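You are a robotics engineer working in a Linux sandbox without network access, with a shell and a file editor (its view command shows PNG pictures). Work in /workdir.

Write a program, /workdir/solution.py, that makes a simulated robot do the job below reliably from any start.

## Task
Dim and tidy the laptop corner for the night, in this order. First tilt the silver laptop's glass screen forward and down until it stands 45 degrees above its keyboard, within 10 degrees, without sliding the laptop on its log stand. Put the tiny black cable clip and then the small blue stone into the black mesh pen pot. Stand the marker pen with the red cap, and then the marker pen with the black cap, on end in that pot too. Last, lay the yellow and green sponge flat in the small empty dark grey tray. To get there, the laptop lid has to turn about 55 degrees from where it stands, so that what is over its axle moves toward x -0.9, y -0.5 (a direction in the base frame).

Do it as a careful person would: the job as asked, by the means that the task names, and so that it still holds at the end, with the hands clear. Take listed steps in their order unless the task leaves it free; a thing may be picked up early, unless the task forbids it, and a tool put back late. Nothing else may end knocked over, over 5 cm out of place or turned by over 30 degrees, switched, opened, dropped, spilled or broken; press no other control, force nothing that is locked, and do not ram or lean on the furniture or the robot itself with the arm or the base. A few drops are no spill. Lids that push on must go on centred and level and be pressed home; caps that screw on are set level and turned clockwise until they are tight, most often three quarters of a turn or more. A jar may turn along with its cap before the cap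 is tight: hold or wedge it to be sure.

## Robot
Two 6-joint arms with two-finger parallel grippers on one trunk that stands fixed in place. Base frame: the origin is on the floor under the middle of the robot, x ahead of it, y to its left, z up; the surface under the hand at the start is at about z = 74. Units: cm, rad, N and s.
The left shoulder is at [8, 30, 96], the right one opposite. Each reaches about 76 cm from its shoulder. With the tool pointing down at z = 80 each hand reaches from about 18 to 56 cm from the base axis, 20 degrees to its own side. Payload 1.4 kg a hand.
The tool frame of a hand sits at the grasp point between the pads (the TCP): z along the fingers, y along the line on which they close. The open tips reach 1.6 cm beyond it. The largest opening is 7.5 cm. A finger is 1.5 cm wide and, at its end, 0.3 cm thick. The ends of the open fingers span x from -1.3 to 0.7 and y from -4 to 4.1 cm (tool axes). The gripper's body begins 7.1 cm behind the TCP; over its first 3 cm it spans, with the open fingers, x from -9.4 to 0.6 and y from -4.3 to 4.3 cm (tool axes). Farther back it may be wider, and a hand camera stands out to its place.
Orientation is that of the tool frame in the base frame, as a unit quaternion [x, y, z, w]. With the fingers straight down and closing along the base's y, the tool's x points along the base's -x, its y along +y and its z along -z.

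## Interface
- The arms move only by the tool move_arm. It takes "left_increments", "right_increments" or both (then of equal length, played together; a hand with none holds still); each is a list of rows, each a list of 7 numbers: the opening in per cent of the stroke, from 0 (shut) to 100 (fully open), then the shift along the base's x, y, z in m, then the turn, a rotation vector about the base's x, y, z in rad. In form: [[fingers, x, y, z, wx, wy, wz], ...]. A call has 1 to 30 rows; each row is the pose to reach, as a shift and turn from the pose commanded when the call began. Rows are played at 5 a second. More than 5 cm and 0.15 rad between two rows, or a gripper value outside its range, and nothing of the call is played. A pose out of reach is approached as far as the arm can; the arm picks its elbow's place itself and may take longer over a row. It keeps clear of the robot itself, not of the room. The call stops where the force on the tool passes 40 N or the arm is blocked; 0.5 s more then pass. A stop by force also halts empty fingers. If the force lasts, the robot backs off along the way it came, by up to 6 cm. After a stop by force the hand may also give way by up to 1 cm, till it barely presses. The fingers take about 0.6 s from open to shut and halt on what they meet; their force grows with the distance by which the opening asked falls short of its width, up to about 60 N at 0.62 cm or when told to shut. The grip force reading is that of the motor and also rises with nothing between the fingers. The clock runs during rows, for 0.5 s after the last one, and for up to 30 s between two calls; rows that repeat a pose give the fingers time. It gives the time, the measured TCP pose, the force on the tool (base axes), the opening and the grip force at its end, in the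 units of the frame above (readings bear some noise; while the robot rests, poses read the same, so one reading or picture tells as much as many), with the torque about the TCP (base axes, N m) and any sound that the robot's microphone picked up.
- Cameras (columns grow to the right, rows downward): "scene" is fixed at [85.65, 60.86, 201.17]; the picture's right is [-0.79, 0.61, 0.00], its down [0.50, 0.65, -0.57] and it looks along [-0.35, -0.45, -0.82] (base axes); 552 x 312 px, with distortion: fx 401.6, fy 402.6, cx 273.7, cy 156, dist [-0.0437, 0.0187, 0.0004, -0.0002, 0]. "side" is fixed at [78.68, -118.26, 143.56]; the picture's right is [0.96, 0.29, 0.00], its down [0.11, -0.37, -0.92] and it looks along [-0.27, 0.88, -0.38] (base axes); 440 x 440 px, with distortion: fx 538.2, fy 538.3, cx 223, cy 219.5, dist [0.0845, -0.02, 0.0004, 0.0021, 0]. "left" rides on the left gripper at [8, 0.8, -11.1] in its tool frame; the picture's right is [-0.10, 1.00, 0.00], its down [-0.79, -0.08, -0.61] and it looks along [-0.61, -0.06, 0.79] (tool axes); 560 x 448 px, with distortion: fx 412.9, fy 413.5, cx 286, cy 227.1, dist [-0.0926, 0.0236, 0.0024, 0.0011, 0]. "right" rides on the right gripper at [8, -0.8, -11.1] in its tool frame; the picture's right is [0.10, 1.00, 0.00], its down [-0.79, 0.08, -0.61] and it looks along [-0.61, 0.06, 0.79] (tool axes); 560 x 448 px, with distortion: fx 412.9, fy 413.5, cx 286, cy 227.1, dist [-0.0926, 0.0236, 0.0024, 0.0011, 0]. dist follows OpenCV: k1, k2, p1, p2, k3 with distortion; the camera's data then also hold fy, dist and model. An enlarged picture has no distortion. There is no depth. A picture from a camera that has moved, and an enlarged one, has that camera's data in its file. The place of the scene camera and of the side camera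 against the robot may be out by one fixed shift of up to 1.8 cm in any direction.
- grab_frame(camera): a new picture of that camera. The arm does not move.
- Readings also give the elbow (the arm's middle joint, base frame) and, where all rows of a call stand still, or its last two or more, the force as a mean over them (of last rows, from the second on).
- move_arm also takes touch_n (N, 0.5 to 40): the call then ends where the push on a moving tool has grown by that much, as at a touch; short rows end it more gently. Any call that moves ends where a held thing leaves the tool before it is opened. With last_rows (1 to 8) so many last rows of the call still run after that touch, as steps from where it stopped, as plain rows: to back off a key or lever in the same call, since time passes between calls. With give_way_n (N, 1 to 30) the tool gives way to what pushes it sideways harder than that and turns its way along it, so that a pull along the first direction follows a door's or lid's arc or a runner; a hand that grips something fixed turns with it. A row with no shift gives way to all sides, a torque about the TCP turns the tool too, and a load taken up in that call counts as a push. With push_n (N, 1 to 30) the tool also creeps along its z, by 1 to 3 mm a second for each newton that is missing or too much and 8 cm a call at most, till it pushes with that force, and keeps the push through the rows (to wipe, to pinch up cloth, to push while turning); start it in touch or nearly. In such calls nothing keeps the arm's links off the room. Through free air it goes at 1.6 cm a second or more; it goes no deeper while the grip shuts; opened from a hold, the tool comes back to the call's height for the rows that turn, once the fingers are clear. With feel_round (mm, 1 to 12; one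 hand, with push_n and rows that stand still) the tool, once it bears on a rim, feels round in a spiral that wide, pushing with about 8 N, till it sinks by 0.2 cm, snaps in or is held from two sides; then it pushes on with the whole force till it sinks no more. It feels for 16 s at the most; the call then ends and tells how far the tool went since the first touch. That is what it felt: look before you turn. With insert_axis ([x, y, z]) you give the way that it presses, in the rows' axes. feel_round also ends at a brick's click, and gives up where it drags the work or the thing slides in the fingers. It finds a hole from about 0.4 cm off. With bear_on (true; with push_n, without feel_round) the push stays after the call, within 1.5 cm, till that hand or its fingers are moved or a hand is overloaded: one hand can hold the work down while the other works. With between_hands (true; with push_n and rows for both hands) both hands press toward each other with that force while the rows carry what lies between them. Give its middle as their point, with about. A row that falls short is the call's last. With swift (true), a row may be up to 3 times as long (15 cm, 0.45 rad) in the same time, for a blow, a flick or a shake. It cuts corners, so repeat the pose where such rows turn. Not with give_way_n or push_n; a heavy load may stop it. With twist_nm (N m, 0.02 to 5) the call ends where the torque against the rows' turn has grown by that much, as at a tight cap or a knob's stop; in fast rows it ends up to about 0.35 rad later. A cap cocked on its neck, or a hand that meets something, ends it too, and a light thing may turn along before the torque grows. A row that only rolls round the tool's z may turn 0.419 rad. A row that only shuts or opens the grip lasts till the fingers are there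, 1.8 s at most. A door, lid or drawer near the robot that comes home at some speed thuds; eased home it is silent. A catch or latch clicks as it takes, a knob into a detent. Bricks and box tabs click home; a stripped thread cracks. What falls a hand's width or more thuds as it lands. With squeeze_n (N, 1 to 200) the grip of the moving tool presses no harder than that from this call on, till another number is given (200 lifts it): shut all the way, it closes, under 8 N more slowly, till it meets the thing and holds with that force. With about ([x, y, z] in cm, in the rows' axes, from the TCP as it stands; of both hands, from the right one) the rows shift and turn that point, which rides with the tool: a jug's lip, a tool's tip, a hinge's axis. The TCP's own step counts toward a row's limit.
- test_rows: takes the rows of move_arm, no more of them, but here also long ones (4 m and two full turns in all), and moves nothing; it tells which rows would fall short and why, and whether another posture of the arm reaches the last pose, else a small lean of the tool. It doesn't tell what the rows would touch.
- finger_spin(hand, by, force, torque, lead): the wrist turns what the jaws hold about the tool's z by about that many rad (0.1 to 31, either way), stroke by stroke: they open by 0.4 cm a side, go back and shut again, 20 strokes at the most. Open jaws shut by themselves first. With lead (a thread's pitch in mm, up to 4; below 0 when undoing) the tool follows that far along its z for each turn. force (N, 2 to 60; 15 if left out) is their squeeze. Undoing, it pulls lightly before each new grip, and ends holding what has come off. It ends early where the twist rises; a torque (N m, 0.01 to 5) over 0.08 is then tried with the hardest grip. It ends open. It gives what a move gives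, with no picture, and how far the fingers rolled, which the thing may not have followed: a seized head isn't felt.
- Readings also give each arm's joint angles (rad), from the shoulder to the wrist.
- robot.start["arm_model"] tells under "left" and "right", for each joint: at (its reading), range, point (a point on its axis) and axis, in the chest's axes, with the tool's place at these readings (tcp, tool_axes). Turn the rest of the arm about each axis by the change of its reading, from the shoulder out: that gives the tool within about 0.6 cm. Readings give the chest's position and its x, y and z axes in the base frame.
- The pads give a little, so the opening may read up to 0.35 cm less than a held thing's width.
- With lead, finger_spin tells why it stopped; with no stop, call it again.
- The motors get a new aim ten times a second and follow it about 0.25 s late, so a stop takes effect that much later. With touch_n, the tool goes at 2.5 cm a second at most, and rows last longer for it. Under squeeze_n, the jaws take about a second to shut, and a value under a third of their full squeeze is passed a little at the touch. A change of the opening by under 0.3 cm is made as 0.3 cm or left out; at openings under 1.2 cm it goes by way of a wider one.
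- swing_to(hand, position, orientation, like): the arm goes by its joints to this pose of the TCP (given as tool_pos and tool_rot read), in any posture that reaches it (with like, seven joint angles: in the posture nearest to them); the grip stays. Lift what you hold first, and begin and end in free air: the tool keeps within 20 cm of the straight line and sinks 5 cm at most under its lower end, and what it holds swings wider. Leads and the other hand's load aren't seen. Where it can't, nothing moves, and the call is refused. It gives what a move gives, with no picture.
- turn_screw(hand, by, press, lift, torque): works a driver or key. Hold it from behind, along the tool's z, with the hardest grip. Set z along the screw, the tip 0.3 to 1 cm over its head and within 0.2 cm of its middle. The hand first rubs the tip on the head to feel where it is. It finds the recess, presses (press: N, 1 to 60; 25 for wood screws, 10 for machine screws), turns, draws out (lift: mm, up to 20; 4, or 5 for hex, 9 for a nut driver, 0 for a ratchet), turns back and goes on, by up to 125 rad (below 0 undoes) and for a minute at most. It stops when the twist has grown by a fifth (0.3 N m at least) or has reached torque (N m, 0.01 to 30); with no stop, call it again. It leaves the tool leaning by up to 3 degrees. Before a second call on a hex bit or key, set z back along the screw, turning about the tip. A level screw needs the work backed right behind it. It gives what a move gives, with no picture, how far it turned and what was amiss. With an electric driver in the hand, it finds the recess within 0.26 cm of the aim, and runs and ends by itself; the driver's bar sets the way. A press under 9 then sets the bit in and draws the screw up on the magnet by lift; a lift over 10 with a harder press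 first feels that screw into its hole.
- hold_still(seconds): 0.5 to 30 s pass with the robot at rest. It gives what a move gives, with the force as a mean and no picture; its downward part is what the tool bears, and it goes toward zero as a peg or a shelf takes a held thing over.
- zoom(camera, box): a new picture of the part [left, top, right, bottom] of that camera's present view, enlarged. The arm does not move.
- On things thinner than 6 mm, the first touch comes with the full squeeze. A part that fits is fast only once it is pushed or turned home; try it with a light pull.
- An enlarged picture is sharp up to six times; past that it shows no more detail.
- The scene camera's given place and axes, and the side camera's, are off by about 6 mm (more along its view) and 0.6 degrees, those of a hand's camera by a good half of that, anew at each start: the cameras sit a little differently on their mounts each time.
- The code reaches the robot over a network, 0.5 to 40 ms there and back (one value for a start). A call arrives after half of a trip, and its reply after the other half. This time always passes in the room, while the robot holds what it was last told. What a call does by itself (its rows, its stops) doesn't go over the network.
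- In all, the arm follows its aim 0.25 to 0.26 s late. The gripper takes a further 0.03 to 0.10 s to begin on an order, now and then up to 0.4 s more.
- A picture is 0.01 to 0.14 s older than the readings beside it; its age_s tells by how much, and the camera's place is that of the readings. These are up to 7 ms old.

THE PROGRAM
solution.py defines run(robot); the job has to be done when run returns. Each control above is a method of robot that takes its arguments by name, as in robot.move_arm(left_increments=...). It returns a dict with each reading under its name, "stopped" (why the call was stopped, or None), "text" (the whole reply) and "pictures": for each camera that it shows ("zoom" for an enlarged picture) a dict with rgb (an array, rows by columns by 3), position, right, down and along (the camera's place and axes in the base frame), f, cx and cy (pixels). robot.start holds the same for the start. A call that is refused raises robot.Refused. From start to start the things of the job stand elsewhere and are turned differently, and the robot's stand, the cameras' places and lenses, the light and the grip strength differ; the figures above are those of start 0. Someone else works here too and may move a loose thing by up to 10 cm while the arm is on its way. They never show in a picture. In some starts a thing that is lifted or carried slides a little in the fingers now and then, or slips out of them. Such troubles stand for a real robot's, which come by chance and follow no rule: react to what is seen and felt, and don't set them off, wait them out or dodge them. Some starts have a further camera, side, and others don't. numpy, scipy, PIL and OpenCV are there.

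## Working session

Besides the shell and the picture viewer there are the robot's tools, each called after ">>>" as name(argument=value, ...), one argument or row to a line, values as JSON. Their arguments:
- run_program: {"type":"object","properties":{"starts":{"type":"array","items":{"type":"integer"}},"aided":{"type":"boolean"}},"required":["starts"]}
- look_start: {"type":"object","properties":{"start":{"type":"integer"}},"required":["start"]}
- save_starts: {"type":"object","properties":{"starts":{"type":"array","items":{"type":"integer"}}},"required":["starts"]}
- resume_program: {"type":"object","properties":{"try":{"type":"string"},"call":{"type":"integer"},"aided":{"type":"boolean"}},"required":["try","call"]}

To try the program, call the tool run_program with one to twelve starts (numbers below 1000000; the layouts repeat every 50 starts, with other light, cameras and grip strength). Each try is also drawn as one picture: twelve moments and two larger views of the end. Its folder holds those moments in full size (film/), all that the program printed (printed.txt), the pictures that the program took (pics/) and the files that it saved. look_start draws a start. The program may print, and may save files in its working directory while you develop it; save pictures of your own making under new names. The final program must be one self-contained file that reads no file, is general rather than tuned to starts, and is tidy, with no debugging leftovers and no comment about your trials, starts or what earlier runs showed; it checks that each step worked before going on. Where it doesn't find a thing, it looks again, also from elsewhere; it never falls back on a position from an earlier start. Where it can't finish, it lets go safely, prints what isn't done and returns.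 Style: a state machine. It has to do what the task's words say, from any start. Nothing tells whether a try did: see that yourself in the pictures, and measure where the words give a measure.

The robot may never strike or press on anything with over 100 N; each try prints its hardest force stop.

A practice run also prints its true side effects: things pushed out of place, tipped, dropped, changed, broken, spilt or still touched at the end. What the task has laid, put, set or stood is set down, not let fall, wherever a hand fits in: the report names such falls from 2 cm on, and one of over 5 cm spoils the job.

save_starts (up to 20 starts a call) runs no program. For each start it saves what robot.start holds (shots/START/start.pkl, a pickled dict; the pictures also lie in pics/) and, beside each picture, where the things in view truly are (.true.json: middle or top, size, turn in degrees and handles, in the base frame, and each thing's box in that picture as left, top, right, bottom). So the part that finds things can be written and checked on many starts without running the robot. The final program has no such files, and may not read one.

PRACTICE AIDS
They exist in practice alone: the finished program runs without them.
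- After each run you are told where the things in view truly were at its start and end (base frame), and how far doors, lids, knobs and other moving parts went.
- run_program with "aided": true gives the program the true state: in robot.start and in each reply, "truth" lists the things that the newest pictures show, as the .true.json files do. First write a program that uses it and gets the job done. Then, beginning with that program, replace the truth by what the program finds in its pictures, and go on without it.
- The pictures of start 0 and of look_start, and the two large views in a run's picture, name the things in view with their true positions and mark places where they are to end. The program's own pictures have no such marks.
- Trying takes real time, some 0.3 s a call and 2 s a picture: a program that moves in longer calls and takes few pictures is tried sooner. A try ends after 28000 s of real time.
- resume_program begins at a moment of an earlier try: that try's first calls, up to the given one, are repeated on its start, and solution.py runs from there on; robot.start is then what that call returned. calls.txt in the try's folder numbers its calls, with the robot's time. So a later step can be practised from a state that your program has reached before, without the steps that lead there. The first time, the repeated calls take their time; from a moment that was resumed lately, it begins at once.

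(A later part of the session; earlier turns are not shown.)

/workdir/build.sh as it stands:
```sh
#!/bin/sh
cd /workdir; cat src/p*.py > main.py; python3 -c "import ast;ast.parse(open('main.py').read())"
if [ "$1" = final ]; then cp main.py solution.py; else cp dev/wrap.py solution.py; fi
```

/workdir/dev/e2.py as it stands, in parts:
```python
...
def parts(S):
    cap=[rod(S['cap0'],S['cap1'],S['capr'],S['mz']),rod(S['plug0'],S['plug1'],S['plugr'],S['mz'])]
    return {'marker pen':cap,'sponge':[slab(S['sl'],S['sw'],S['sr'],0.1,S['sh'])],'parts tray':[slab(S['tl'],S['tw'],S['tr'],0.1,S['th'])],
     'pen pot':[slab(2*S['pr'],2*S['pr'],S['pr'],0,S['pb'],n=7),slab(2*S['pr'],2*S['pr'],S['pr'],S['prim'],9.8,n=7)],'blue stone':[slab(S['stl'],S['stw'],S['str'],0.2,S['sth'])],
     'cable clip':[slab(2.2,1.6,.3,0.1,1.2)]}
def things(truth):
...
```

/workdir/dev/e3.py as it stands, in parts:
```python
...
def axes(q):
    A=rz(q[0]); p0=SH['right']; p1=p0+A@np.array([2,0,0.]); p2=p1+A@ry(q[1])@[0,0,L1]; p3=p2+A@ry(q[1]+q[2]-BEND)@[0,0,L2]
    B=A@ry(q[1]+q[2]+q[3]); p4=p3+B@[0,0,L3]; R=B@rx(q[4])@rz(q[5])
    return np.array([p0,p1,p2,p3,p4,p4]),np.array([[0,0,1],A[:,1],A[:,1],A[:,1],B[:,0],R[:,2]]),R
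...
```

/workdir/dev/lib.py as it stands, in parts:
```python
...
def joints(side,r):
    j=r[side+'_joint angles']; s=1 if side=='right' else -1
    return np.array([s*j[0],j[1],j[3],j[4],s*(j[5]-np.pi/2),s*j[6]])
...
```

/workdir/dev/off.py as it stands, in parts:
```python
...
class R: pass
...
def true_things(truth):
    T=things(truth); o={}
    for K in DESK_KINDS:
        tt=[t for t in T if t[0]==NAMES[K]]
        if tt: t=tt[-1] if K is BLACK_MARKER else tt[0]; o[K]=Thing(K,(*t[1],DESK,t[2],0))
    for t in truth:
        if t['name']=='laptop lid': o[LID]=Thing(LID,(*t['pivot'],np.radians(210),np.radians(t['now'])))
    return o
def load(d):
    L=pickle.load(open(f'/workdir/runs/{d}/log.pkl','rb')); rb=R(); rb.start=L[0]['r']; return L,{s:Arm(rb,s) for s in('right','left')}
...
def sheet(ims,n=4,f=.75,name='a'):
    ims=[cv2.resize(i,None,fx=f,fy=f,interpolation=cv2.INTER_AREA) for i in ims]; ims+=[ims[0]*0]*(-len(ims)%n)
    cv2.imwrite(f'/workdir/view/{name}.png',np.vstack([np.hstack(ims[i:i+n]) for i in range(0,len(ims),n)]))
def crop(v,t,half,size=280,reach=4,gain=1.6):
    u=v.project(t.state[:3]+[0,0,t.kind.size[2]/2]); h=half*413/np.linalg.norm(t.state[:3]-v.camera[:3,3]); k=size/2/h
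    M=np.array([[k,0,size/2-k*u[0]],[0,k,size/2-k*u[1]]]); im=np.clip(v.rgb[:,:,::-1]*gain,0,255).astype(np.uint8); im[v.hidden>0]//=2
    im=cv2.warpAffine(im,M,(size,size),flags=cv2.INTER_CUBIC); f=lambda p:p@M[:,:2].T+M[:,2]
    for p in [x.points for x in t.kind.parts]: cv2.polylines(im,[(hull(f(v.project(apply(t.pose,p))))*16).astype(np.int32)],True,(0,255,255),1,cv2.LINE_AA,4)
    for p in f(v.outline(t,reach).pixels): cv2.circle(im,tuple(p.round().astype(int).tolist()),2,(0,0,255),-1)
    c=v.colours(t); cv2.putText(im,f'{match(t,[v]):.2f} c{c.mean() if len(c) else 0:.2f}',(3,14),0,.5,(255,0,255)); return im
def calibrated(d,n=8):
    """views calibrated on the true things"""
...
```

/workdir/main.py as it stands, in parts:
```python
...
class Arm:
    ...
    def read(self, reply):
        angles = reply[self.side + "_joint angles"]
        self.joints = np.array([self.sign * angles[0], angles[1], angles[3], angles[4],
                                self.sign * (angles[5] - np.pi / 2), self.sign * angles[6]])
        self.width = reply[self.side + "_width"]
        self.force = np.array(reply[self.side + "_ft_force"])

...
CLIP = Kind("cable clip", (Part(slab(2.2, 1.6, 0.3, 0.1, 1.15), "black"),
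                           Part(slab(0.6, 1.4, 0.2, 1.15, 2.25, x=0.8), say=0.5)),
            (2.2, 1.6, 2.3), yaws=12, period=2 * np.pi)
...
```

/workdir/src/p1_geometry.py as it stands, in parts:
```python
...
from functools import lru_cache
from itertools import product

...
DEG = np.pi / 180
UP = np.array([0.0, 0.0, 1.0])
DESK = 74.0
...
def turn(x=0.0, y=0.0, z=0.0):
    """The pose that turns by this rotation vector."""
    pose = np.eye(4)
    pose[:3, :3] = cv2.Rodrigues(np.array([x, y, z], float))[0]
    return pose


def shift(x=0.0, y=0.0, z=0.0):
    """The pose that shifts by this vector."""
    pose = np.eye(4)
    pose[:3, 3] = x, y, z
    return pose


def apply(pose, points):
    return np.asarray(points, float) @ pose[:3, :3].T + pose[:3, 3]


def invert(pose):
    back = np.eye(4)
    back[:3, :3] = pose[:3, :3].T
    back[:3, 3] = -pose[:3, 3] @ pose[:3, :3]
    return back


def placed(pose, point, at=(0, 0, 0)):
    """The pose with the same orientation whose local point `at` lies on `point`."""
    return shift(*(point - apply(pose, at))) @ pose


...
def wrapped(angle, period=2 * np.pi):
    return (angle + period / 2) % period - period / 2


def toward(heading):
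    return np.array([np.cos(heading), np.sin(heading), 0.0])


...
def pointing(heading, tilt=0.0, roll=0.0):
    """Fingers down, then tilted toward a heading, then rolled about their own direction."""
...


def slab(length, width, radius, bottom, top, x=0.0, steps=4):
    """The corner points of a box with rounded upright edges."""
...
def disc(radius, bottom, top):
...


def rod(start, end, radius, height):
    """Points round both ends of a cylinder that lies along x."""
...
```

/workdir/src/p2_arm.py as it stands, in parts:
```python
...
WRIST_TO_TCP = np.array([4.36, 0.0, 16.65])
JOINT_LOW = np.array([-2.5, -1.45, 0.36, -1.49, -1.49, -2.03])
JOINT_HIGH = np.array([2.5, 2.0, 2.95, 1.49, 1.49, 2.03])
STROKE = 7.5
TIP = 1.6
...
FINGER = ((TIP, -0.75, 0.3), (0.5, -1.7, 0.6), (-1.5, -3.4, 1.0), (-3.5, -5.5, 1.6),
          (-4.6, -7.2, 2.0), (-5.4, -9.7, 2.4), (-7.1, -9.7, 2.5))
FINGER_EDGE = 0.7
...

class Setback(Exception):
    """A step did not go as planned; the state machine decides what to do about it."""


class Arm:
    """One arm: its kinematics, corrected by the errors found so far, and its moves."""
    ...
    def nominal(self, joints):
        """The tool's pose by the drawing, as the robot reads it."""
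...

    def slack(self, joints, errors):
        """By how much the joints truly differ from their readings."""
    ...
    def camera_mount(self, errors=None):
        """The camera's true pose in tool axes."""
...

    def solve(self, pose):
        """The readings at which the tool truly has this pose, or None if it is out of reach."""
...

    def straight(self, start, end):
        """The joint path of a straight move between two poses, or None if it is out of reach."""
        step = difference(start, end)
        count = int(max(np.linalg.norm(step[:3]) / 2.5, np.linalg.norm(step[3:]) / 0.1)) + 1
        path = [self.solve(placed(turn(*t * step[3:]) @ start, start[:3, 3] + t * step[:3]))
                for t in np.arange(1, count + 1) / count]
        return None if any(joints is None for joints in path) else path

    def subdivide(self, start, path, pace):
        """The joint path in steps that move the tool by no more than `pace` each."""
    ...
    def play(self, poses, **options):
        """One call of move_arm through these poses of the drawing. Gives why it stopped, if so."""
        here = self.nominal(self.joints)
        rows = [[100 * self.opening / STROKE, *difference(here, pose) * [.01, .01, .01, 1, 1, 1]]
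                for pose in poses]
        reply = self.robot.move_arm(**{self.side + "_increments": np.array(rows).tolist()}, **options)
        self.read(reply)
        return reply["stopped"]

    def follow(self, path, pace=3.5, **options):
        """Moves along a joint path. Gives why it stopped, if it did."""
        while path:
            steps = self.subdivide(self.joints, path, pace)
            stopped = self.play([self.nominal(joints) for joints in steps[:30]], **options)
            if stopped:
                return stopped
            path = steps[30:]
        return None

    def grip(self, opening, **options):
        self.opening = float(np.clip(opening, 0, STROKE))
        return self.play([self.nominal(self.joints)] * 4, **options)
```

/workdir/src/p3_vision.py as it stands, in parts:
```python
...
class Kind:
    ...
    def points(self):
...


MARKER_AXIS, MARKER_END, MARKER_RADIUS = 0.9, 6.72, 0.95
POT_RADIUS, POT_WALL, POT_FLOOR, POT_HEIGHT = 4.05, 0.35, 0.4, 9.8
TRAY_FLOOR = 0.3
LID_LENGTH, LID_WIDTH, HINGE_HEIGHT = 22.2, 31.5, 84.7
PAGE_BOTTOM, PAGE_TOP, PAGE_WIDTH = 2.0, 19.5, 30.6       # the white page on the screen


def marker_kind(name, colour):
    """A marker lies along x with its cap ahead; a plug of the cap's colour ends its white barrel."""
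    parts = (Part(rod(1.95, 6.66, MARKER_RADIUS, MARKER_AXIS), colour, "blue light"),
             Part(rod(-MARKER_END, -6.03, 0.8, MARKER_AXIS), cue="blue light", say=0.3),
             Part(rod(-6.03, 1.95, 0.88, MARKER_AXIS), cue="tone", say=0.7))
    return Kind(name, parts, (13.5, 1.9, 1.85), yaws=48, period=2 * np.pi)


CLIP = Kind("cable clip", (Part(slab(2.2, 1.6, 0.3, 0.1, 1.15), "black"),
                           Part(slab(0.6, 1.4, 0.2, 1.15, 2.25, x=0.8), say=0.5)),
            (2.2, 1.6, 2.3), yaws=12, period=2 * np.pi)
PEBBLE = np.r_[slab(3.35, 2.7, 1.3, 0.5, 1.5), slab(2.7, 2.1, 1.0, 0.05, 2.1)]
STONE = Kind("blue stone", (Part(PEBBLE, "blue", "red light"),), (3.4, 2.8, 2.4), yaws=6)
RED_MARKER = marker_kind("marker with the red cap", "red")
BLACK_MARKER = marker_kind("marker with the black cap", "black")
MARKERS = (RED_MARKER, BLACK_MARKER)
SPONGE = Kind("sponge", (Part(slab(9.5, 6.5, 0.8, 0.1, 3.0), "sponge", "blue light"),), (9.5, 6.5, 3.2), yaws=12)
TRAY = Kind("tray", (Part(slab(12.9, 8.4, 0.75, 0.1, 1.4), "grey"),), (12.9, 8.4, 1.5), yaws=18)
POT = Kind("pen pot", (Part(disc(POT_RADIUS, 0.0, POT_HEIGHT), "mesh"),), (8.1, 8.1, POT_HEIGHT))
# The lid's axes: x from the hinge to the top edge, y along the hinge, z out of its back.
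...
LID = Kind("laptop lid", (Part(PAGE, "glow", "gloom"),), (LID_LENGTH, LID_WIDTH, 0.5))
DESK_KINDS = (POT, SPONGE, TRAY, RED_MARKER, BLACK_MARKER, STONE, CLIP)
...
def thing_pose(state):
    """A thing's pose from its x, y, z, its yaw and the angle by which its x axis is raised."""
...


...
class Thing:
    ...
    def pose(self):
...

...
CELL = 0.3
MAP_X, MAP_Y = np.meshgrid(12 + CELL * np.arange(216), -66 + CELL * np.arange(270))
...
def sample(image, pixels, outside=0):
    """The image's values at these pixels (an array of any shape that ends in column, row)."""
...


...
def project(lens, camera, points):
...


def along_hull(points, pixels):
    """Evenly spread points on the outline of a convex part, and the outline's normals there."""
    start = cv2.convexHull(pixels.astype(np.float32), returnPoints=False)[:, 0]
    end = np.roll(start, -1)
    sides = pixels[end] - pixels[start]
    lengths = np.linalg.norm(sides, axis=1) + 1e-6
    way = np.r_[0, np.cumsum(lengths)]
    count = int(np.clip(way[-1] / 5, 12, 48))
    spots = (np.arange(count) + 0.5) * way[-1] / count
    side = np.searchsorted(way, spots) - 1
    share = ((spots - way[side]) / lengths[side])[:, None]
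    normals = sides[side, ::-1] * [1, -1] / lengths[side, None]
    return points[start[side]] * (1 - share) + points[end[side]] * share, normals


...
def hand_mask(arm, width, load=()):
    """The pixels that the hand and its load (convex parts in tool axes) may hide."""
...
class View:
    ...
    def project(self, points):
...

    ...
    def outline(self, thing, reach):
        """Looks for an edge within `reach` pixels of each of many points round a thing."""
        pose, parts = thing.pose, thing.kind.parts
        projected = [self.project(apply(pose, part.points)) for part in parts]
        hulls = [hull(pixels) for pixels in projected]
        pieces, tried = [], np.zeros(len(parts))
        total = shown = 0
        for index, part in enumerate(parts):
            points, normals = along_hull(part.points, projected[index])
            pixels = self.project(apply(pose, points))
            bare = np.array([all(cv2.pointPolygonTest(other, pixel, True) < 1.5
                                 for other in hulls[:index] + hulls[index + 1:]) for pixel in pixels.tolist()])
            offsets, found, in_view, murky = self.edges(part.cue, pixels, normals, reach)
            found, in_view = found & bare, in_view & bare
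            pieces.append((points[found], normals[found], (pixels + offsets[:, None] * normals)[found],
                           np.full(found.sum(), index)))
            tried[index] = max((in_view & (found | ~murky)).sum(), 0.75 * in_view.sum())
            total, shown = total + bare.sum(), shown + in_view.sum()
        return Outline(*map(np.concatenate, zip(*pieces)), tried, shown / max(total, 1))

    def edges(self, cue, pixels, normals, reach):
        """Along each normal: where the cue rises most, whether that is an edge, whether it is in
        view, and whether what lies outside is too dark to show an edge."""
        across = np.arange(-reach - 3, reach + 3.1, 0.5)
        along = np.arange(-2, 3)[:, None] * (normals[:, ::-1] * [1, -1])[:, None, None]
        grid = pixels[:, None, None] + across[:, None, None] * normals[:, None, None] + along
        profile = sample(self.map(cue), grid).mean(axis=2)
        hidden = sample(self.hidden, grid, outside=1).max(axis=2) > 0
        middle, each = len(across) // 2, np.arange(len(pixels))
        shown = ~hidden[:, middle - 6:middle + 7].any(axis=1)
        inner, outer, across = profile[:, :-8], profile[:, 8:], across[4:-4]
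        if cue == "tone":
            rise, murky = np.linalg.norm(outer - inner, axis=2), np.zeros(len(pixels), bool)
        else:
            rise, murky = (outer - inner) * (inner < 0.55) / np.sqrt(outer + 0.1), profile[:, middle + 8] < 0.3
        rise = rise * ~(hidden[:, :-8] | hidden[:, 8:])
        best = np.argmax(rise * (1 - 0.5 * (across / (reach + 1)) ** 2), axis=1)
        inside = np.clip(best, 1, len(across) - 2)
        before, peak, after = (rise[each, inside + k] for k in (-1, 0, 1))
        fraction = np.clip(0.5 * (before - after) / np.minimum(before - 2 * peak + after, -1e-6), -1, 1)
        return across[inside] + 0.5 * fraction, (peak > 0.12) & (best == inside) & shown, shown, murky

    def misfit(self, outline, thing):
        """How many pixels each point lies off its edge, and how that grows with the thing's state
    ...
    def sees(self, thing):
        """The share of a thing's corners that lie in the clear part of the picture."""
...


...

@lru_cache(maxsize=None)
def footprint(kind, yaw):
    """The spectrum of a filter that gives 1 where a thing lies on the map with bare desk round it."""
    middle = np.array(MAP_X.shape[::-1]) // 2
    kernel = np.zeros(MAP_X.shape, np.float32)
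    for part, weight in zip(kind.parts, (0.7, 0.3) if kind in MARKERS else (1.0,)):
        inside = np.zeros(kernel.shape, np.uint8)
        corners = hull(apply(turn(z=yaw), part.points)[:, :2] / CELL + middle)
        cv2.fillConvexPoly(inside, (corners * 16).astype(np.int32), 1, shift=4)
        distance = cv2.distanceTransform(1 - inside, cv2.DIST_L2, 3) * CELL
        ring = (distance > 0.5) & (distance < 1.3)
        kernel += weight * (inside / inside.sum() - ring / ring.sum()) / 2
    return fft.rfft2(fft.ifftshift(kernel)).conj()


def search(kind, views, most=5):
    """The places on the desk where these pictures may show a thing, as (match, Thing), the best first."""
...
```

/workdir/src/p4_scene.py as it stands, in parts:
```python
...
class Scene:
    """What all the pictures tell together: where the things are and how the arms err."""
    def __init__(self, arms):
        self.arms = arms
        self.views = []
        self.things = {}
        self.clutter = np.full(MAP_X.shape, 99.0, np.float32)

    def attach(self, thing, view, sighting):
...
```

View /workdir/view/a.png

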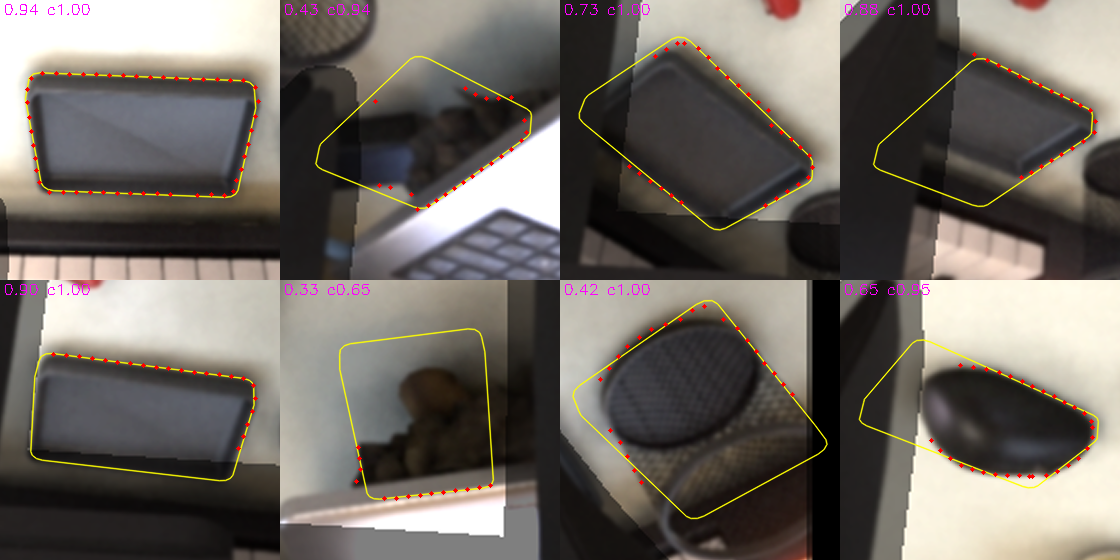

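```bash
cd /workdir/dev; cat > t5.py <<'E'
from off import *
D={d:calibrated(d) for d in ('012_start3','012_start12','012_start27')}
out=[]
for d,(S,T,V) in D.items():
    out+=[crop(v,T[CLIP],2.5,gain=2.2) for v in sorted(V,key=lambda v:-v.sees(T[CLIP]))[:4]]
    for q,f in search(CLIP,V)[1:3]:
        out.append(crop(max(V,key=lambda v:v.sees(f)),f,4)); print(round(q,2),f.state[:2])
sheet(out,6,1)
E
python3 t5.py
```

```text
0.64 [44.62 -8.65]
0.57 [ 59.41 -32.67]
0.67 [ 53.44 -16.04]
0.63 [ 56.3  -15.84]
0.75 [ 47.12 -13.08]
0.73 [ 45.51 -15.45]
```

View /workdir/view/a.png

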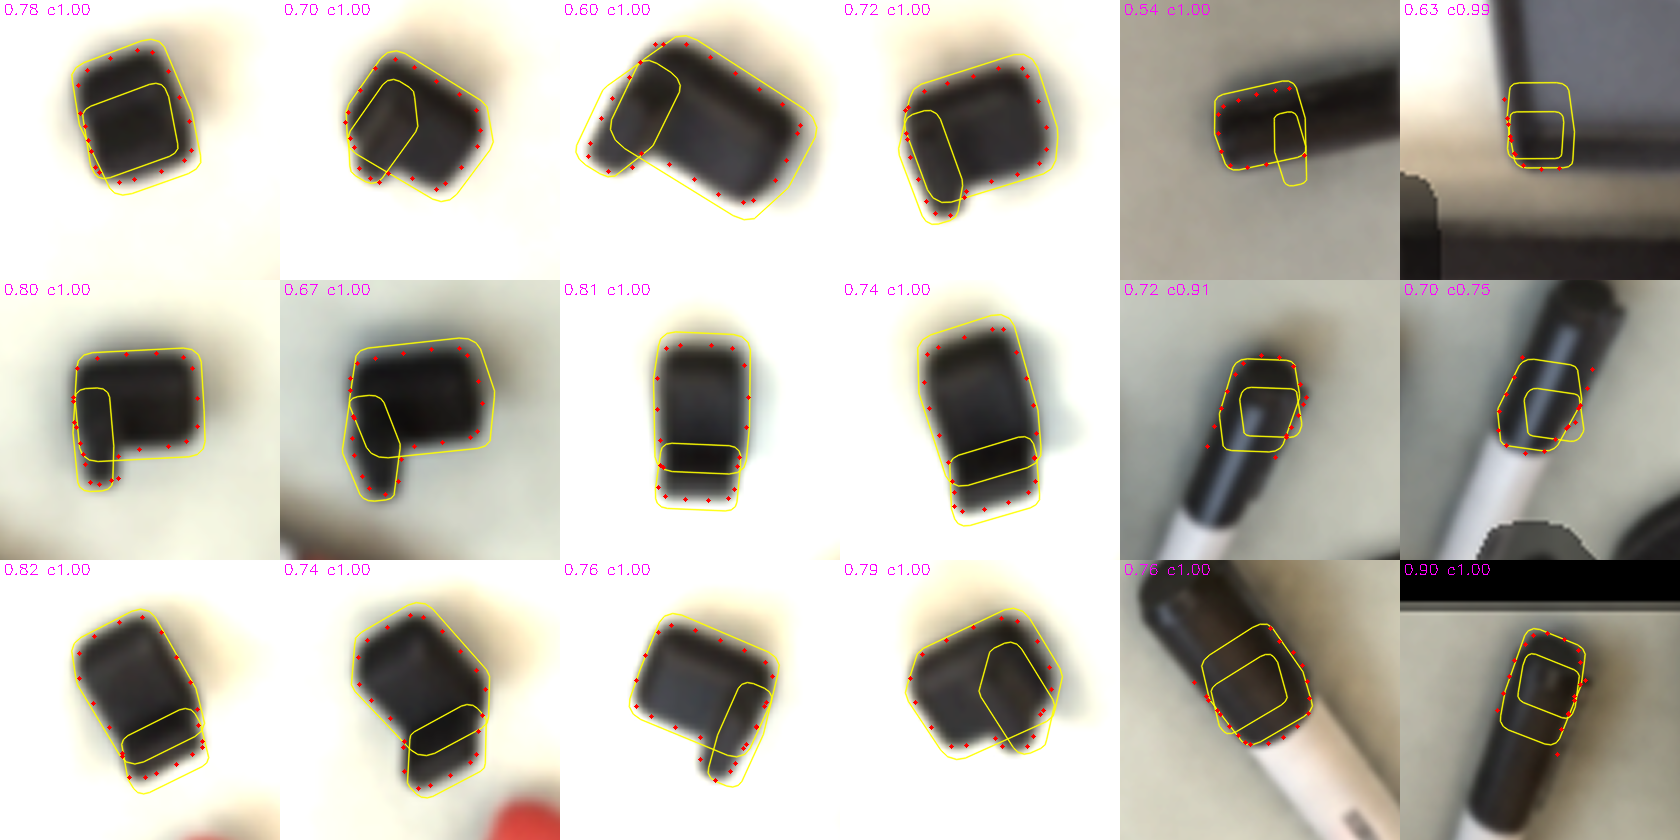

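```bash
cd /workdir && python3 - <<'E'
s=open('src/p3_vision.py').read()
s=s.replace("offsets, found, in_view, murky = ","offsets, found, in_view = ")
s=s.replace("tried[index] = max((in_view & (found | ~murky)).sum(), 0.75 * in_view.sum())\n            total, shown = total + bare.sum(), shown + in_view.sum()","tried[index], total = in_view.sum(), total + bare.sum()")
s=s.replace("        pieces, tried = [], np.zeros(len(parts))\n        total = shown = 0\n","        pieces, tried, total = [], np.zeros(len(parts)), 0\n").replace("tried, shown / max(total, 1))","tried, tried.sum() / max(total, 1))")
s=s.replace('''whether that is an edge, whether it is in
        view, and whether what lies outside is too dark to show an edge."""''','''whether that is an edge, whether in view."""''')
s=s.replace('''            rise, murky = np.linalg.norm(outer - inner, axis=2), np.zeros(len(pixels), bool)
        else:
            rise, murky = (outer - inner) * (inner < 0.55) / np.sqrt(outer + 0.1), profile[:, middle + 8] < 0.3
''','''            rise = np.linalg.norm(outer - inner, axis=2)
        else:
            rise = (outer - inner) * (inner < 0.55) / (profile.max(axis=1, keepdims=True) + 0.1)
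''').replace("& shown, shown, murky","& shown, shown")
open('src/p3_vision.py','w').write(s)
E
./build.sh; cd dev; cat > t5.py <<'E'
from off import *
D={d:calibrated(d) for d in ('012_start3','012_start12','012_start27')}
for K in DESK_KINDS:
    rows=[];res=[];pp=[]
    for S,T,V in D.values():
        for v in V:
            o=v.outline(T[K],4)
            if not len(o.points): continue
            e,J,_=v.misfit(o,T[K]); sl=J[:,:3]@T[K].pose[:3,:3]; c=o.points
            mid=np.array([K.parts[i].points.mean(0) for i in o.parts]); sg=np.sign(c-mid)
            rows.append(np.c_[sl[:,0]*(sg[:,0]>0),sl[:,0]*(sg[:,0]<0),sl[:,1]*sg[:,1],sl[:,2]*(sg[:,2]>0),sl[:,2]*(sg[:,2]<0)]); res.append(e); pp.append(o.parts)
    A,e,pp=np.vstack(rows),np.concatenate(res),np.concatenate(pp)
    for i in range(len(K.parts)):
        a,b=A[pp==i],e[pp==i]; x=least_squares(lambda x:np.r_[b+a@x,x*10],np.zeros(5),loss='cauchy').x
        print(K.name,i,len(b),'bias px',round(float(np.median(b)),2),'x+ x- y top bottom',x,'rms',np.median(abs(b)).round(2),np.median(abs(b+a@x)).round(2))
for d,(S,T,V) in D.items(): print(V[0].arm.errors)
E
python3 t5.py
```

```text
pen pot 0 413 bias px 0.44 x+ x- y top bottom [-0.07  0.09 -0.03 -0.15 -0.05] rms 0.54 0.38
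sponge 0 487 bias px -0.16 x+ x- y top bottom [-0.    0.    0.    0.05 -0.03] rms 0.24 0.19
tray 0 529 bias px 0.04 x+ x- y top bottom [ 0.02  0.   -0.02  0.03  0.01] rms 0.3 0.23
marker with the red cap 0 367 bias px -0.28 x+ x- y top bottom [-0.02 -0.    0.05  0.    0.07] rms 0.69 0.5
marker with the red cap 1 100 bias px -0.46 x+ x- y top bottom [ 0.01 -0.02  0.03  0.07 -0.05] rms 0.59 0.31
marker with the red cap 2 431 bias px 0.68 x+ x- y top bottom [-0.17  0.05 -0.04 -0.12  0.01] rms 0.7 0.28
marker with the black cap 0 301 bias px 0.32 x+ x- y top bottom [-0.02  0.06 -0.02 -0.01  0.05] rms 0.51 0.43
marker with the black cap 1 53 bias px -0.32 x+ x- y top bottom [-0.05 -0.02  0.03 -0.03 -0.1 ] rms 0.42 0.36
marker with the black cap 2 295 bias px 0.74 x+ x- y top bottom [-0.    0.14 -0.06 -0.05  0.05] rms 0.81 0.44
blue stone 0 264 bias px 0.21 x+ x- y top bottom [-0.02  0.02 -0.07  0.13 -0.  ] rms 0.65 0.51
cable clip 0 198 bias px 1.14 x+ x- y top bottom [ 0.01  0.12 -0.05 -0.11  0.16] rms 1.24 0.34
cable clip 1 91 bias px 1.01 x+ x- y top bottom [-0.12 -0.11 -0.02 -0.15 -0.62] rms 1.25 0.27
[-0.99 -0.95  0.42  0.37 -1.07  0.95  0.   -0.19  0.28  0.6   0.61  0.    0.33  0.26  0.48  0.32  0.08  0.08 -0.14  0.3  -0.78]
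[-0.19 -0.66  0.26  0.62 -0.42 -1.55  0.   -0.17  0.26  0.62  0.46  0.    0.36 -0.01  0.33 -0.05 -0.89 -0.22  0.18 -0.11 -0.61]
[ 1.09 -0.27  0.09 -0.1   0.97 -0.76  0.   -0.09  0.1   0.38  0.38  0.    0.27 -0.    0.39  0.31  0.17 -0.16  0.02  0.14 -0.52]
```

```bash
cd /workdir && python3 - <<'E'
s=open('src/p3_vision.py').read()
s=s.replace('''slab(2.2, 1.6, 0.3, 0.1, 1.15), "black"''','''slab(2.1, 1.5, 0.3, 0.2, 1.05, x=0.05), "black"''').replace("slab(0.6, 1.4, 0.2, 1.15, 2.25, x=0.8)","slab(0.45, 1.36, 0.2, 1.05, 2.1, x=0.8)")
s=s.replace("rod(-6.03, 1.95, 0.88, MARKER_AXIS)","BARREL").replace('''def marker_kind''','''BARREL = rod(-6.03, 1.92, 0.84, MARKER_AXIS)


def marker_kind''').replace("on the screen\n\n\nBARREL","on the screen\nBARREL")
s=s.replace("slab(3.35, 2.7, 1.3, 0.5, 1.5), slab(2.7, 2.1, 1.0, 0.05, 2.1)","slab(3.3, 2.6, 1.25, 0.5, 1.6), slab(2.7, 2.0, 0.95, 0.05, 2.2)")
s=s.replace("disc(POT_RADIUS, 0.0, POT_HEIGHT)","disc(POT_RADIUS - 0.04, 0.0, POT_HEIGHT - 0.1)")
s=s.replace("np.clip(way[-1] / 5, 12, 48)","np.clip(way[-1] / 6, 14, 100)")
open('src/p3_vision.py','w').write(s)
s=open('src/p2_arm.py').read()
s=s.replace('''    def straight(self''','''    def skin(self, joints, width):
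        """Spheres (x, y, z, radius) that fill the hand, from the fingertips back, and the forearm."""
        links = self.links(joints + self.slack(joints, self.errors))
        hand = hand_spheres(round(width, 1), self.sign)
        tool = links[-1] @ shift(*WRIST_TO_TCP)
        elbow, wrist = links[2][:3, 3], links[3][:3, 3]
        forearm = [links[4][:3, 3], *np.linspace(wrist, elbow, 6)]
        return np.r_[np.c_[apply(tool, hand[:, :3]) + self.base_shift, hand[:, 3]],
                     np.c_[forearm + self.base_shift, np.full(len(forearm), 4.0)]]

    def straight(self''')
s=s.replace('''class Setback(Exception):''','''@lru_cache(maxsize=None)
def hand_spheres(width, sign):
    """Spheres (x, y, z, radius) in tool axes that fill the fingers, the gripper's body and its camera."""
    heights, edges, thicknesses = np.array(FINGER[::-1]).T
    spheres = []
    for z in (1.35, 0.6, -0.3, -1.3, -2.5, -3.8, -5.0, -6.3):
        edge, radius = np.interp(z, heights, edges), np.interp(z, heights, thicknesses) / 2
        across = np.linspace(edge + radius, FINGER_EDGE - radius, int((FINGER_EDGE - edge) / 1.8) + 2)
        spheres += [(x, side * (width / 2 + radius), z, radius) for x in across for side in (-1, 1)]
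    spheres += [(x, y, -8.6, 1.7) for x in (-8, -5.6, -3.2, -0.8) for y in (-3, 0, 3)]
    spheres += [(-WRIST_TO_TCP[0], 0, z, 3.6) for z in (-12, -15)]
    spheres += [(x, -0.8 * sign, -12.6, 1.2) for x in (0, 2.5, 5)] + [(8.3, -0.8 * sign, -12.9, 2.1)]
    return np.array(spheres)


class Setback(Exception):''')
a=s.index("    def grip(self")
s=s[:a]+'''    def slide(self, pose, within=None, pace=2.5, **options):
        """Moves the tool straight to a pose and, if asked, corrects it till it is within so many cm."""
        for _ in range(4 if within else 1):
            path = self.straight(self.tool(), pose)
            if path is None:
                raise Setback("a pose is out of reach")
            self.follow(path, pace, **options)
            if within and np.linalg.norm(self.tool()[:3, 3] - pose[:3, 3]) < within:
                return

    def grip(self, opening, **options):
        self.opening = float(np.clip(opening, 0, STROKE))
        self.play([self.nominal(self.joints)] * 4, **options)


'''
s=s.replace('''        """One call of move_arm through these poses of the drawing. Gives why it stopped, if so."""''','''        """One call of move_arm through these poses of the drawing."""''')
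s=s.replace('''        return reply["stopped"]
''','''        if reply["stopped"]:
            raise Setback(reply["stopped"])
''')
s=s.replace('''        """Moves along a joint path. Gives why it stopped, if it did."""''','''        """Moves along a joint path."""''')
s=s.replace('''            stopped = self.play([self.nominal(joints) for joints in steps[:30]], **options)
            if stopped:
                return stopped
            path = steps[30:]
        return None
''','''            self.play([self.nominal(joints) for joints in steps[:30]], **options)
            path = steps[30:]
''')
open('src/p2_arm.py','w').write(s)
E
cat > src/p5_plans.py <<'E'
# ------------------------------------------------------------------------------------ plans

CLUTTER_HEIGHT = 6.5                 # taken for whatever stands on the desk and is not known
AMPLE = 2.5                          # more clearance than this is no better
HOVER = 6.0


@dataclass
class Hold:
    """A thing in the hand: its pose in tool axes and, for a marker, which end is its foot."""
    kind: Kind
    pose: np.ndarray
    foot: int = 0
    width: float = 0.0

    def ends(self):
        """A marker's foot and head in tool axes."""
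        return apply(self.pose, [(end * MARKER_END, 0, MARKER_AXIS) for end in (self.foot, -self.foot)])

    def spheres(self):
        length, width, height = self.kind.size
        radius = min(width, height) / 2
        xs = np.linspace(radius - length / 2, length / 2 - radius, int(length / radius) - 1)
        points = list(product(xs, {radius - width / 2, width / 2 - radius}, (height / 2,)))
        return np.c_[apply(self.pose, points), np.full(len(points), radius)]


@dataclass
class Plan:
    """A pose for the tool, how good it is and how far the fingers are open there."""
    score: float
    pose: np.ndarray
    opening: float = 0.0
    hold: Hold = None


def best_of(plans):
    return max(plans, key=lambda plan: plan.score, default=None)


def outside(excess):
    """The signed distance from a box, given by how much a point exceeds it along each axis."""
    return np.linalg.norm(np.maximum(excess, 0), axis=-1) + np.minimum(excess.max(axis=-1), 0)


class Room:
    """Everything that an arm and its load have to keep clear of."""

    def __init__(self, scene, arm, hold=None, ignore=()):
        self.arm, self.hold, self.clutter = arm, hold, scene.clutter
        self.load = hold.spheres() if hold else np.zeros((0, 4))
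        self.pot = scene.things.get(POT)
        boxes = [(shift(-5, 0, 76), (36, 100, 20))]
        for kind, thing in scene.things.items():
            if kind is LID:
                level = shift(*thing.state[:3]) @ turn(z=thing.state[3])
                boxes.append((level @ shift(10.5, 0, -5.2), (24.5, LID_WIDTH + 1, 11)))
                if kind not in ignore:
                    boxes.append((thing.pose @ shift(x=LID_LENGTH / 2), (LID_LENGTH + 0.5, LID_WIDTH + 0.5, 1.4)))
            elif kind is not POT and kind not in ignore:
                boxes.append((thing.pose @ shift(z=kind.size[2] / 2), kind.size))
        self.boxes = np.array([invert(pose)[:3] for pose, _ in boxes])
        self.halves = np.array([size for _, size in boxes]) / 2
        other = next(other for other in scene.arms if other is not arm)
        self.spheres = np.vstack([other.skin(other.joints, other.width)[-25:], *scene.standing])

    def distances(self, points):
        """How far each point is from the nearest thing, the desk's top aside."""
        local = np.einsum("bij,pj->pbi", self.boxes[..., :3], points) + self.boxes[..., 3]
        cells = (points[:, :2] - [MAP_X[0, 0], MAP_Y[0, 0]]) / CELL
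        clutter = sample(self.clutter, np.clip(cells, 0, np.array(MAP_X.shape[::-1]) - 1))
        distances = [outside(np.abs(local) - self.halves).min(axis=1),
                     outside(np.c_[clutter, points[:, 2] - DESK - CLUTTER_HEIGHT]),
                     (np.linalg.norm(points[:, None] - self.spheres[:, :3], axis=2) - self.spheres[:, 3]).min(axis=1)]
        if self.pot:
            radius = np.linalg.norm(points[:, :2] - self.pot.state[:2], axis=1)
            wall = np.abs(radius - POT_RADIUS + POT_WALL / 2) - POT_WALL / 2
            distances.append(outside(np.c_[wall, points[:, 2] - DESK - POT_HEIGHT]))
        return np.min(distances, axis=0)

    def clearance(self, joints, width, landing=False):
        """The least gap round the arm and its load. On landing, load and fingertips may meet the desk."""
        skin = self.arm.skin(joints, width)
        hand = skin[:-7]
        column = np.linalg.norm(hand[:, :2] - self.arm.base[:2], axis=1) - hand[:, 3] - 5.0
        if not landing:
            skin = np.r_[skin, np.c_[apply(self.arm.tool(joints), self.load[:, :3]), self.load[:, 3]]]
        above = skin[:, 2] - skin[:, 3] - DESK + (skin[:, 3] < 1.3) * (AMPLE if landing else 0)
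        return min((self.distances(skin[:, :3]) - skin[:, 3]).min(), above.min(), column.min())

    def gap(self, poses, width, landing=False):
        """The least clearance in these poses, up to what is ample; far below 0 if one is out of reach."""
        path = [self.arm.solve(pose) for pose in poses]
        if any(joints is None for joints in path):
            return -99.0
        limit = min(np.min(np.minimum(joints - JOINT_LOW, JOINT_HIGH - joints)) for joints in path)
        return min(AMPLE, 30 * limit, *(self.clearance(joints, width, landing) for joints in path))

    def route(self, goal, width):
        """A joint path to the goal that keeps clear of everything."""
        arm = self.arm

        def raised(joints, height):
            pose = arm.tool(joints)
            inward = -toward(joints[0])
            options = (arm.solve(shift(*(height * share * UP + back * inward)) @ pose)
                       for share in (1, 0.5) for back in (0, 4, 8))
            return next((option for option in options if option is not None), joints)

        def margin(path):
            steps = [arm.joints] + arm.subdivide(arm.joints, path, 2.5)
            gaps = np.array([self.clearance(joints, width) for joints in steps])
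            count = np.arange(len(steps))
            needed = np.minimum(np.minimum(gaps[0] + 0.5 * count, gaps[-1] + 0.5 * count[::-1]), AMPLE + 1)
            return (gaps - needed).min() + 0.4

        hubs = [arm.solve(placed(pointing(0, tilt), arm.base + (x, 0, 4))) for x, tilt in ((28, 0.3), (32, 0.9))]
        paths = [[goal]] + [[raised(arm.joints, height), *hub, raised(goal, height), goal]
                            for hub in ([], hubs[:1], hubs[1:]) for height in (4, 9, 15)]
        best = (-np.inf, None)
        for path in paths:
            best = max(best, (margin(path), path), key=lambda option: option[0])
            if best[0] >= 0:
                break
        if best[0] < -2.0:
            raise Setback("there is no clear way")
        return best[1]

    def bearing(self, point):
        return np.arctan2(*(point[:2] - self.arm.base[:2])[::-1])


def viewpoints(room, thing, width, load):
    """Poses from which the hand's camera sees a thing well, the best first."""
    arm, corners = room.arm, apply(thing.pose, thing.kind.points)
    hidden, mount = hand_mask(arm, width, load), arm.camera_mount()
    plans = []
    for turned, tilt, distance, pixel in product((0, -0.5, 0.5, -1.0, 1.0), (-0.15, 0.05, 0.25, 0.45), (23, 28, 34, 41),
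                                                 ((286, 100), (130, 110), (440, 110))):
        ray = np.linalg.solve(arm.lens, (*pixel, 1))
        pose = placed(pointing(room.bearing(thing.state) + turned, tilt), corners.mean(axis=0),
                      apply(mount, distance * ray / np.linalg.norm(ray)))
        shown = np.mean(sample(hidden, project(arm.lens, pose @ mount, corners), outside=1) == 0)
        if shown < 0.7 or room.gap([pose], width) < AMPLE:
            continue
        sight = np.linspace(corners.mean(axis=0), apply(pose, mount[:3, 3]), 12)[1:7]
        blocked = thing.kind is not POT and room.distances(sight + [0, 0, 1.5]).min() < 1.5
        plans.append(Plan(10 * shown - 0.1 * distance - abs(turned) - abs(pixel[0] - 286) / 200 - 5 * blocked, pose))
    return sorted(plans, key=lambda plan: -plan.score)


def pinch(spot, heading, tilt, lean, tip_height, opening):
    """The pose whose fingers close on a spot, with their lowest corner this high above the desk."""
    pose = turn(z=heading) @ turn(x=lean) @ pointing(0, tilt)
    tips = DESK + tip_height + FINGER_EDGE * abs(np.sin(tilt)) + opening / 2 * abs(np.sin(lean))
    return placed(pose, spot, (0, 0, TIP - (spot[2] - tips) / -pose[2, 2]))


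def grasps(room, thing):
    """The ways to take a thing from the desk."""
    kind, yaw = thing.kind, thing.state[3]
    if kind in MARKERS:
        ways = [((end * (MARKER_END - 2.3), 0, MARKER_AXIS), yaw + (end < 0) * np.pi, -end, 0.2 * (end < 0))
                for end in (1, -1)]
        tip_height, openings = 0.1, (4.6, 3.6)
    elif kind is SPONGE:
        ways = [((0, 0, 2.3), yaw + turned, 0, 0) for turned in (0, np.pi)]
        tip_height, openings = 1.3, (STROKE,)
    elif kind is STONE:
        ways = [((0, 0, 1.2), yaw + turned, 0, 0.8 * abs(np.sin(turned))) for turned in np.arange(12) * np.pi / 6]
        tip_height, openings = 0.3, (5.6, 4.8)
    else:
        ways = [((0, 0, 0.7), yaw + turned, 0, 0.5 * abs(np.sin(turned))) for turned in np.arange(4) * np.pi / 2]
        tip_height, openings = 0.15, (4.6, 3.8)
    plans = []
    for (spot, heading, foot, cost), tilt, lean, opening in product(
            ways, (-0.42, -0.28, -0.14, 0, 0.14, 0.28, 0.42, 0.6), (0, -0.2, 0.2), openings):
        pose = pinch(apply(thing.pose, spot), heading, tilt, lean, tip_height, opening)
        gap = room.gap([pose, shift(z=HOVER) @ pose], opening, landing=True)
        if gap > 0:
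            cost += 0.3 * (openings[0] - opening) + 5 * abs(lean) + (0 if kind in MARKERS else 1.5 * abs(tilt))
            cost += 0.2 * abs(wrapped(heading - room.bearing(thing.state)))
            plans.append(Plan(gap - cost, pose, opening, Hold(kind, invert(pose) @ thing.pose, foot)))
    return plans


def plan_lowering(room, hold):
    """The pose that holds a small thing as deep in the pot as the fingers can go and open."""
    rim, opening = np.r_[room.pot.state[:2], DESK + POT_HEIGHT], hold.width + 0.7
    plans = []
    for turned, tilt, depth, back in product((0, -0.3, 0.3), (0.25, 0.4, 0.55, 0.7, 0.85), np.arange(0, 4.6, 0.5),
                                             (-0.6, 0, 0.6)):
        heading = room.bearing(rim) + turned
        pose = placed(pointing(heading, tilt), rim - depth * UP - back * toward(heading), (0, 0, TIP))
        gap = room.gap([pose, shift(z=depth + 3) @ pose], opening)
        if gap > 0.3:
            plans.append(Plan(depth + 10 * min(gap, 0.8) - abs(turned), pose, opening))
    return best_of(plans)


def plan_standing(room, hold):
    """The pose that stands a marker on the pot's floor, leaning almost on the rim."""
    floor = np.r_[room.pot.state[:2], DESK + POT_FLOOR]
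    foot, head = hold.ends()
    axis = (head - foot) / np.linalg.norm(head - foot)
    opening, plans = hold.width + 1.6, []
    for side, turned, raised in product(np.arange(8) * np.pi / 4, (0, -0.35, 0.35, -0.7, 0.7), (0.3, 2.0)):
        outward = toward(room.bearing(floor) + side)
        spot = floor + raised * UP + 1.1 * outward
        lean = (POT_HEIGHT - POT_FLOOR - raised) * UP + 1.1 * outward
        pose = pointing(room.bearing(floor) + turned, np.arctan2(-axis[0], -axis[2]))
        pose = turn(*np.cross(pose[:3, :3] @ axis, lean / np.linalg.norm(lean))) @ pose
        pose = placed(pose, spot, foot)
        above = shift(z=POT_HEIGHT + 2 - raised) @ pose
        gap = room.gap([pose, above], opening, landing=True)
        if gap > 0.3:
            way = np.linspace(spot, apply(above, foot), 8)
            body = np.r_[way, np.linspace(spot, apply(pose, head), 8)[:, None][:, 0]]
            apart = np.linalg.norm(body[:, None] - room.spheres[:, :3], axis=2).min() - 2 * MARKER_RADIUS
            plans.append(Plan(2 * min(gap, 1.3) + min(apart, 1.0) + 0.5 * abs(np.sin(side))
                              - 0.5 * abs(turned) - 0.5 * raised, pose, opening))
    return best_of(plans)


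def plan_laying(room, hold, tray):
    """The pose that lays the sponge in the tray."""
    plans = []
    for turned in (0, np.pi):
        pose = tray.pose @ shift(z=TRAY_FLOOR) @ turn(z=turned) @ invert(hold.pose)
        gap = room.gap([pose, shift(z=HOVER) @ pose], STROKE, landing=True)
        if gap > 0.3:
            plans.append(Plan(gap, pose, STROKE))
    return best_of(plans)


def plan_setting_down(room, hold, count=12):
    """Poses that put a held thing back on a bare part of the desk, lying as it lay before."""
    plans = []
    for x, y, yaw in product(np.arange(29, 48, 3), np.arange(-45, -10, 3), np.arange(8) * np.pi / 4):
        rest = shift(x, y, DESK + 0.1) @ turn(z=yaw)
        pose = rest @ invert(hold.pose)
        spheres = hold.spheres()
        free = (room.distances(apply(pose, spheres[:, :3])) - spheres[:, 3]).min()
        if free > 1.5:
            plans.append(Plan(min(free, 4.0) - 0.05 * np.hypot(x - 36, y + 28), pose, hold.width + 1.6))
    plans.sort(key=lambda plan: -plan.score)
    reachable = (plan for plan in plans if room.gap([plan.pose, shift(z=HOVER) @ plan.pose], plan.opening, True) > 1)
    return list(islice(reachable, count))


def plan_tilting(room, lid, angle):
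    """Poses in which a finger's straight edge hooks over the lid's top edge and draws it to an angle."""
    touch = (FINGER_EDGE, 0, -1.5)
    plans = []
    for along, turned, tilt in product((0, -5), (0, -0.15, -0.3), np.arange(0.5, 1.2, 0.1)):
        poses = []
        for share in np.linspace(0, 1, 14):
            now = (lid.state[4] + 3 * DEG) * (1 - share) + angle * share
            edge = apply(thing_pose(np.r_[lid.state[:4], now]), (LID_LENGTH, along, 0.3))
            pose = pointing(lid.state[3] + np.pi + turned, tilt * (1 - share) + 0.8 * share)
            poses.append(placed(pose, edge, touch))
        poses = [shift(z=4.5) @ poses[0], *poses, shift(z=5) @ poses[-1]]
        if room.gap(poses, 0) >= AMPLE:
            plans.append((tilt + 0.02 * abs(along) + 0.3 * abs(turned), poses))
    return min(plans, key=lambda plan: plan[0], default=(0, None))[1]


E
python3 - <<'E'
s=open('/workdir/src/p1_geometry.py').read()
s=s.replace("import product","import islice, product"); open('/workdir/src/p1_geometry.py','w').write(s)
s=open('/workdir/src/p4_scene.py').read()
s=s.replace("        self.things = {}\n","        self.things = {}\n        self.standing = []               # spheres that fill the markers in the pot\n"); open('/workdir/src/p4_scene.py','w').write(s)
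E
./build.sh; cd dev; cat > t9.py <<'E'
from off import *
from multiprocessing import Pool
def setup(st):
    rb=R(); rb.start=pickle.load(open(f'../shots/{st}/start.pkl','rb')); A=Arm(rb,'right'); L=Arm(rb,'left'); S=Scene([A,L]); S.things=true_things(rb.start['truth'])
    px,py=S.things[LID].state[:2]
    free=((MAP_X<px+5)&(np.hypot(MAP_X-px+15.8,MAP_Y-py+80)>5.5)&(np.hypot(MAP_X-px+6,MAP_Y-py+72)>5.5)).astype(np.uint8)
    S.clutter=CELL*(cv2.distanceTransform(free,cv2.DIST_L2,3)-cv2.distanceTransform(1-free,cv2.DIST_L2,3))
    return S,A,L
def desc(A,p):
    return 'none' if p is None else f'{p.score:.1f}/t{np.arccos(-p.pose[2,2]):.2f}'
def one(st):
    t0=time.time(); S,A,L=setup(st); out=f'{st:2d} '
    if len(S.things)<8: return out+'missing truth'
    P=plan_tilting(Room(S,L,ignore=(LID,)),S.things[LID],46*DEG); out+='lid '+('none' if P is None else f'{np.arccos(-P[1][2,2]):.1f}')
    S.things[LID].state[4]=45*DEG; L.joints=L.solve(placed(pointing(.7),np.array([24,48,98.])))
    for K in (CLIP,STONE,RED_MARKER,BLACK_MARKER,SPONGE):
        G=sorted(grasps(Room(S,A,ignore=(K,)),S.things[K]),key=lambda p:-p.score); S.things.pop(K); out+=' | '
        if not G: out+='NOGRASP'; continue
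        best=None; seen={}
        for g in G:
            g.hold.width={CLIP:1.6,STONE:2.7}.get(K,1.9); room=Room(S,A,g.hold)
            key=round(float(g.hold.pose[2,0]*g.hold.foot),1) if K in MARKERS else 0 if K is not SPONGE else id(g)
            if key not in seen: seen[key]=plan_standing(room,g.hold) if K in MARKERS else plan_laying(room,g.hold,S.things[TRAY]) if K is SPONGE else plan_lowering(room,g.hold)
            p=seen[key]
            if p and (best is None or g.score+p.score>best[0].score+best[1].score): best=(g,p)
        if not best: out+='NOPLACE '+desc(A,G[0]); continue
        g,p=best; out+=desc(A,g)+' '+desc(A,p)
        if K in (CLIP,STONE): out+=f' d{83.8-apply(p.pose,(0,0,TIP))[2]:.1f}'
        if K in MARKERS: S.standing.append(np.c_[np.linspace(*apply(p.pose,g.hold.ends()),12),np.full(12,.95)])
    return out+f' {time.time()-t0:.0f}s'
if __name__=='__main__':
    with Pool(2) as p:
        for o in p.imap(one,range(int(sys.argv[1]),int(sys.argv[2]))): print(o,flush=True)
E
OMP_NUM_THREADS=1 python3 t9.py 0 40
```

```text
multiprocessing.pool.RemoteTraceback: 
"""
Traceback (most recent call last):
  File "/workdir/dev/t9.py", line 12, in one
    t0=time.time(); S,A,L=setup(st); out=f'{st:2d} '
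                          ~~~~~^^^^
  File "/workdir/dev/t9.py", line 4, in setup
    rb=R(); rb.start=pickle.load(open(f'../shots/{st}/start.pkl','rb')); A=Arm(rb,'right'); L=Arm(rb,'left'); S=Scene([A,L]); S.things=true_things(rb.start['truth'])
                                                                                                                                                   ~~~~~~~~^^^^^^^^^
KeyError: 'truth'
"""

The above exception was the direct cause of the following exception:

Traceback (most recent call last):
  File "/workdir/dev/t9.py", line 33, in <module>
    for o in p.imap(one,range(int(sys.argv[1]),int(sys.argv[2]))): print(o,flush=True)
             ~~~~~~^^^^^^^^^^^^^^^^^^^^^^^^^^^^^^^^^^^^^^^^^^^^^^
KeyError: 'truth'
```

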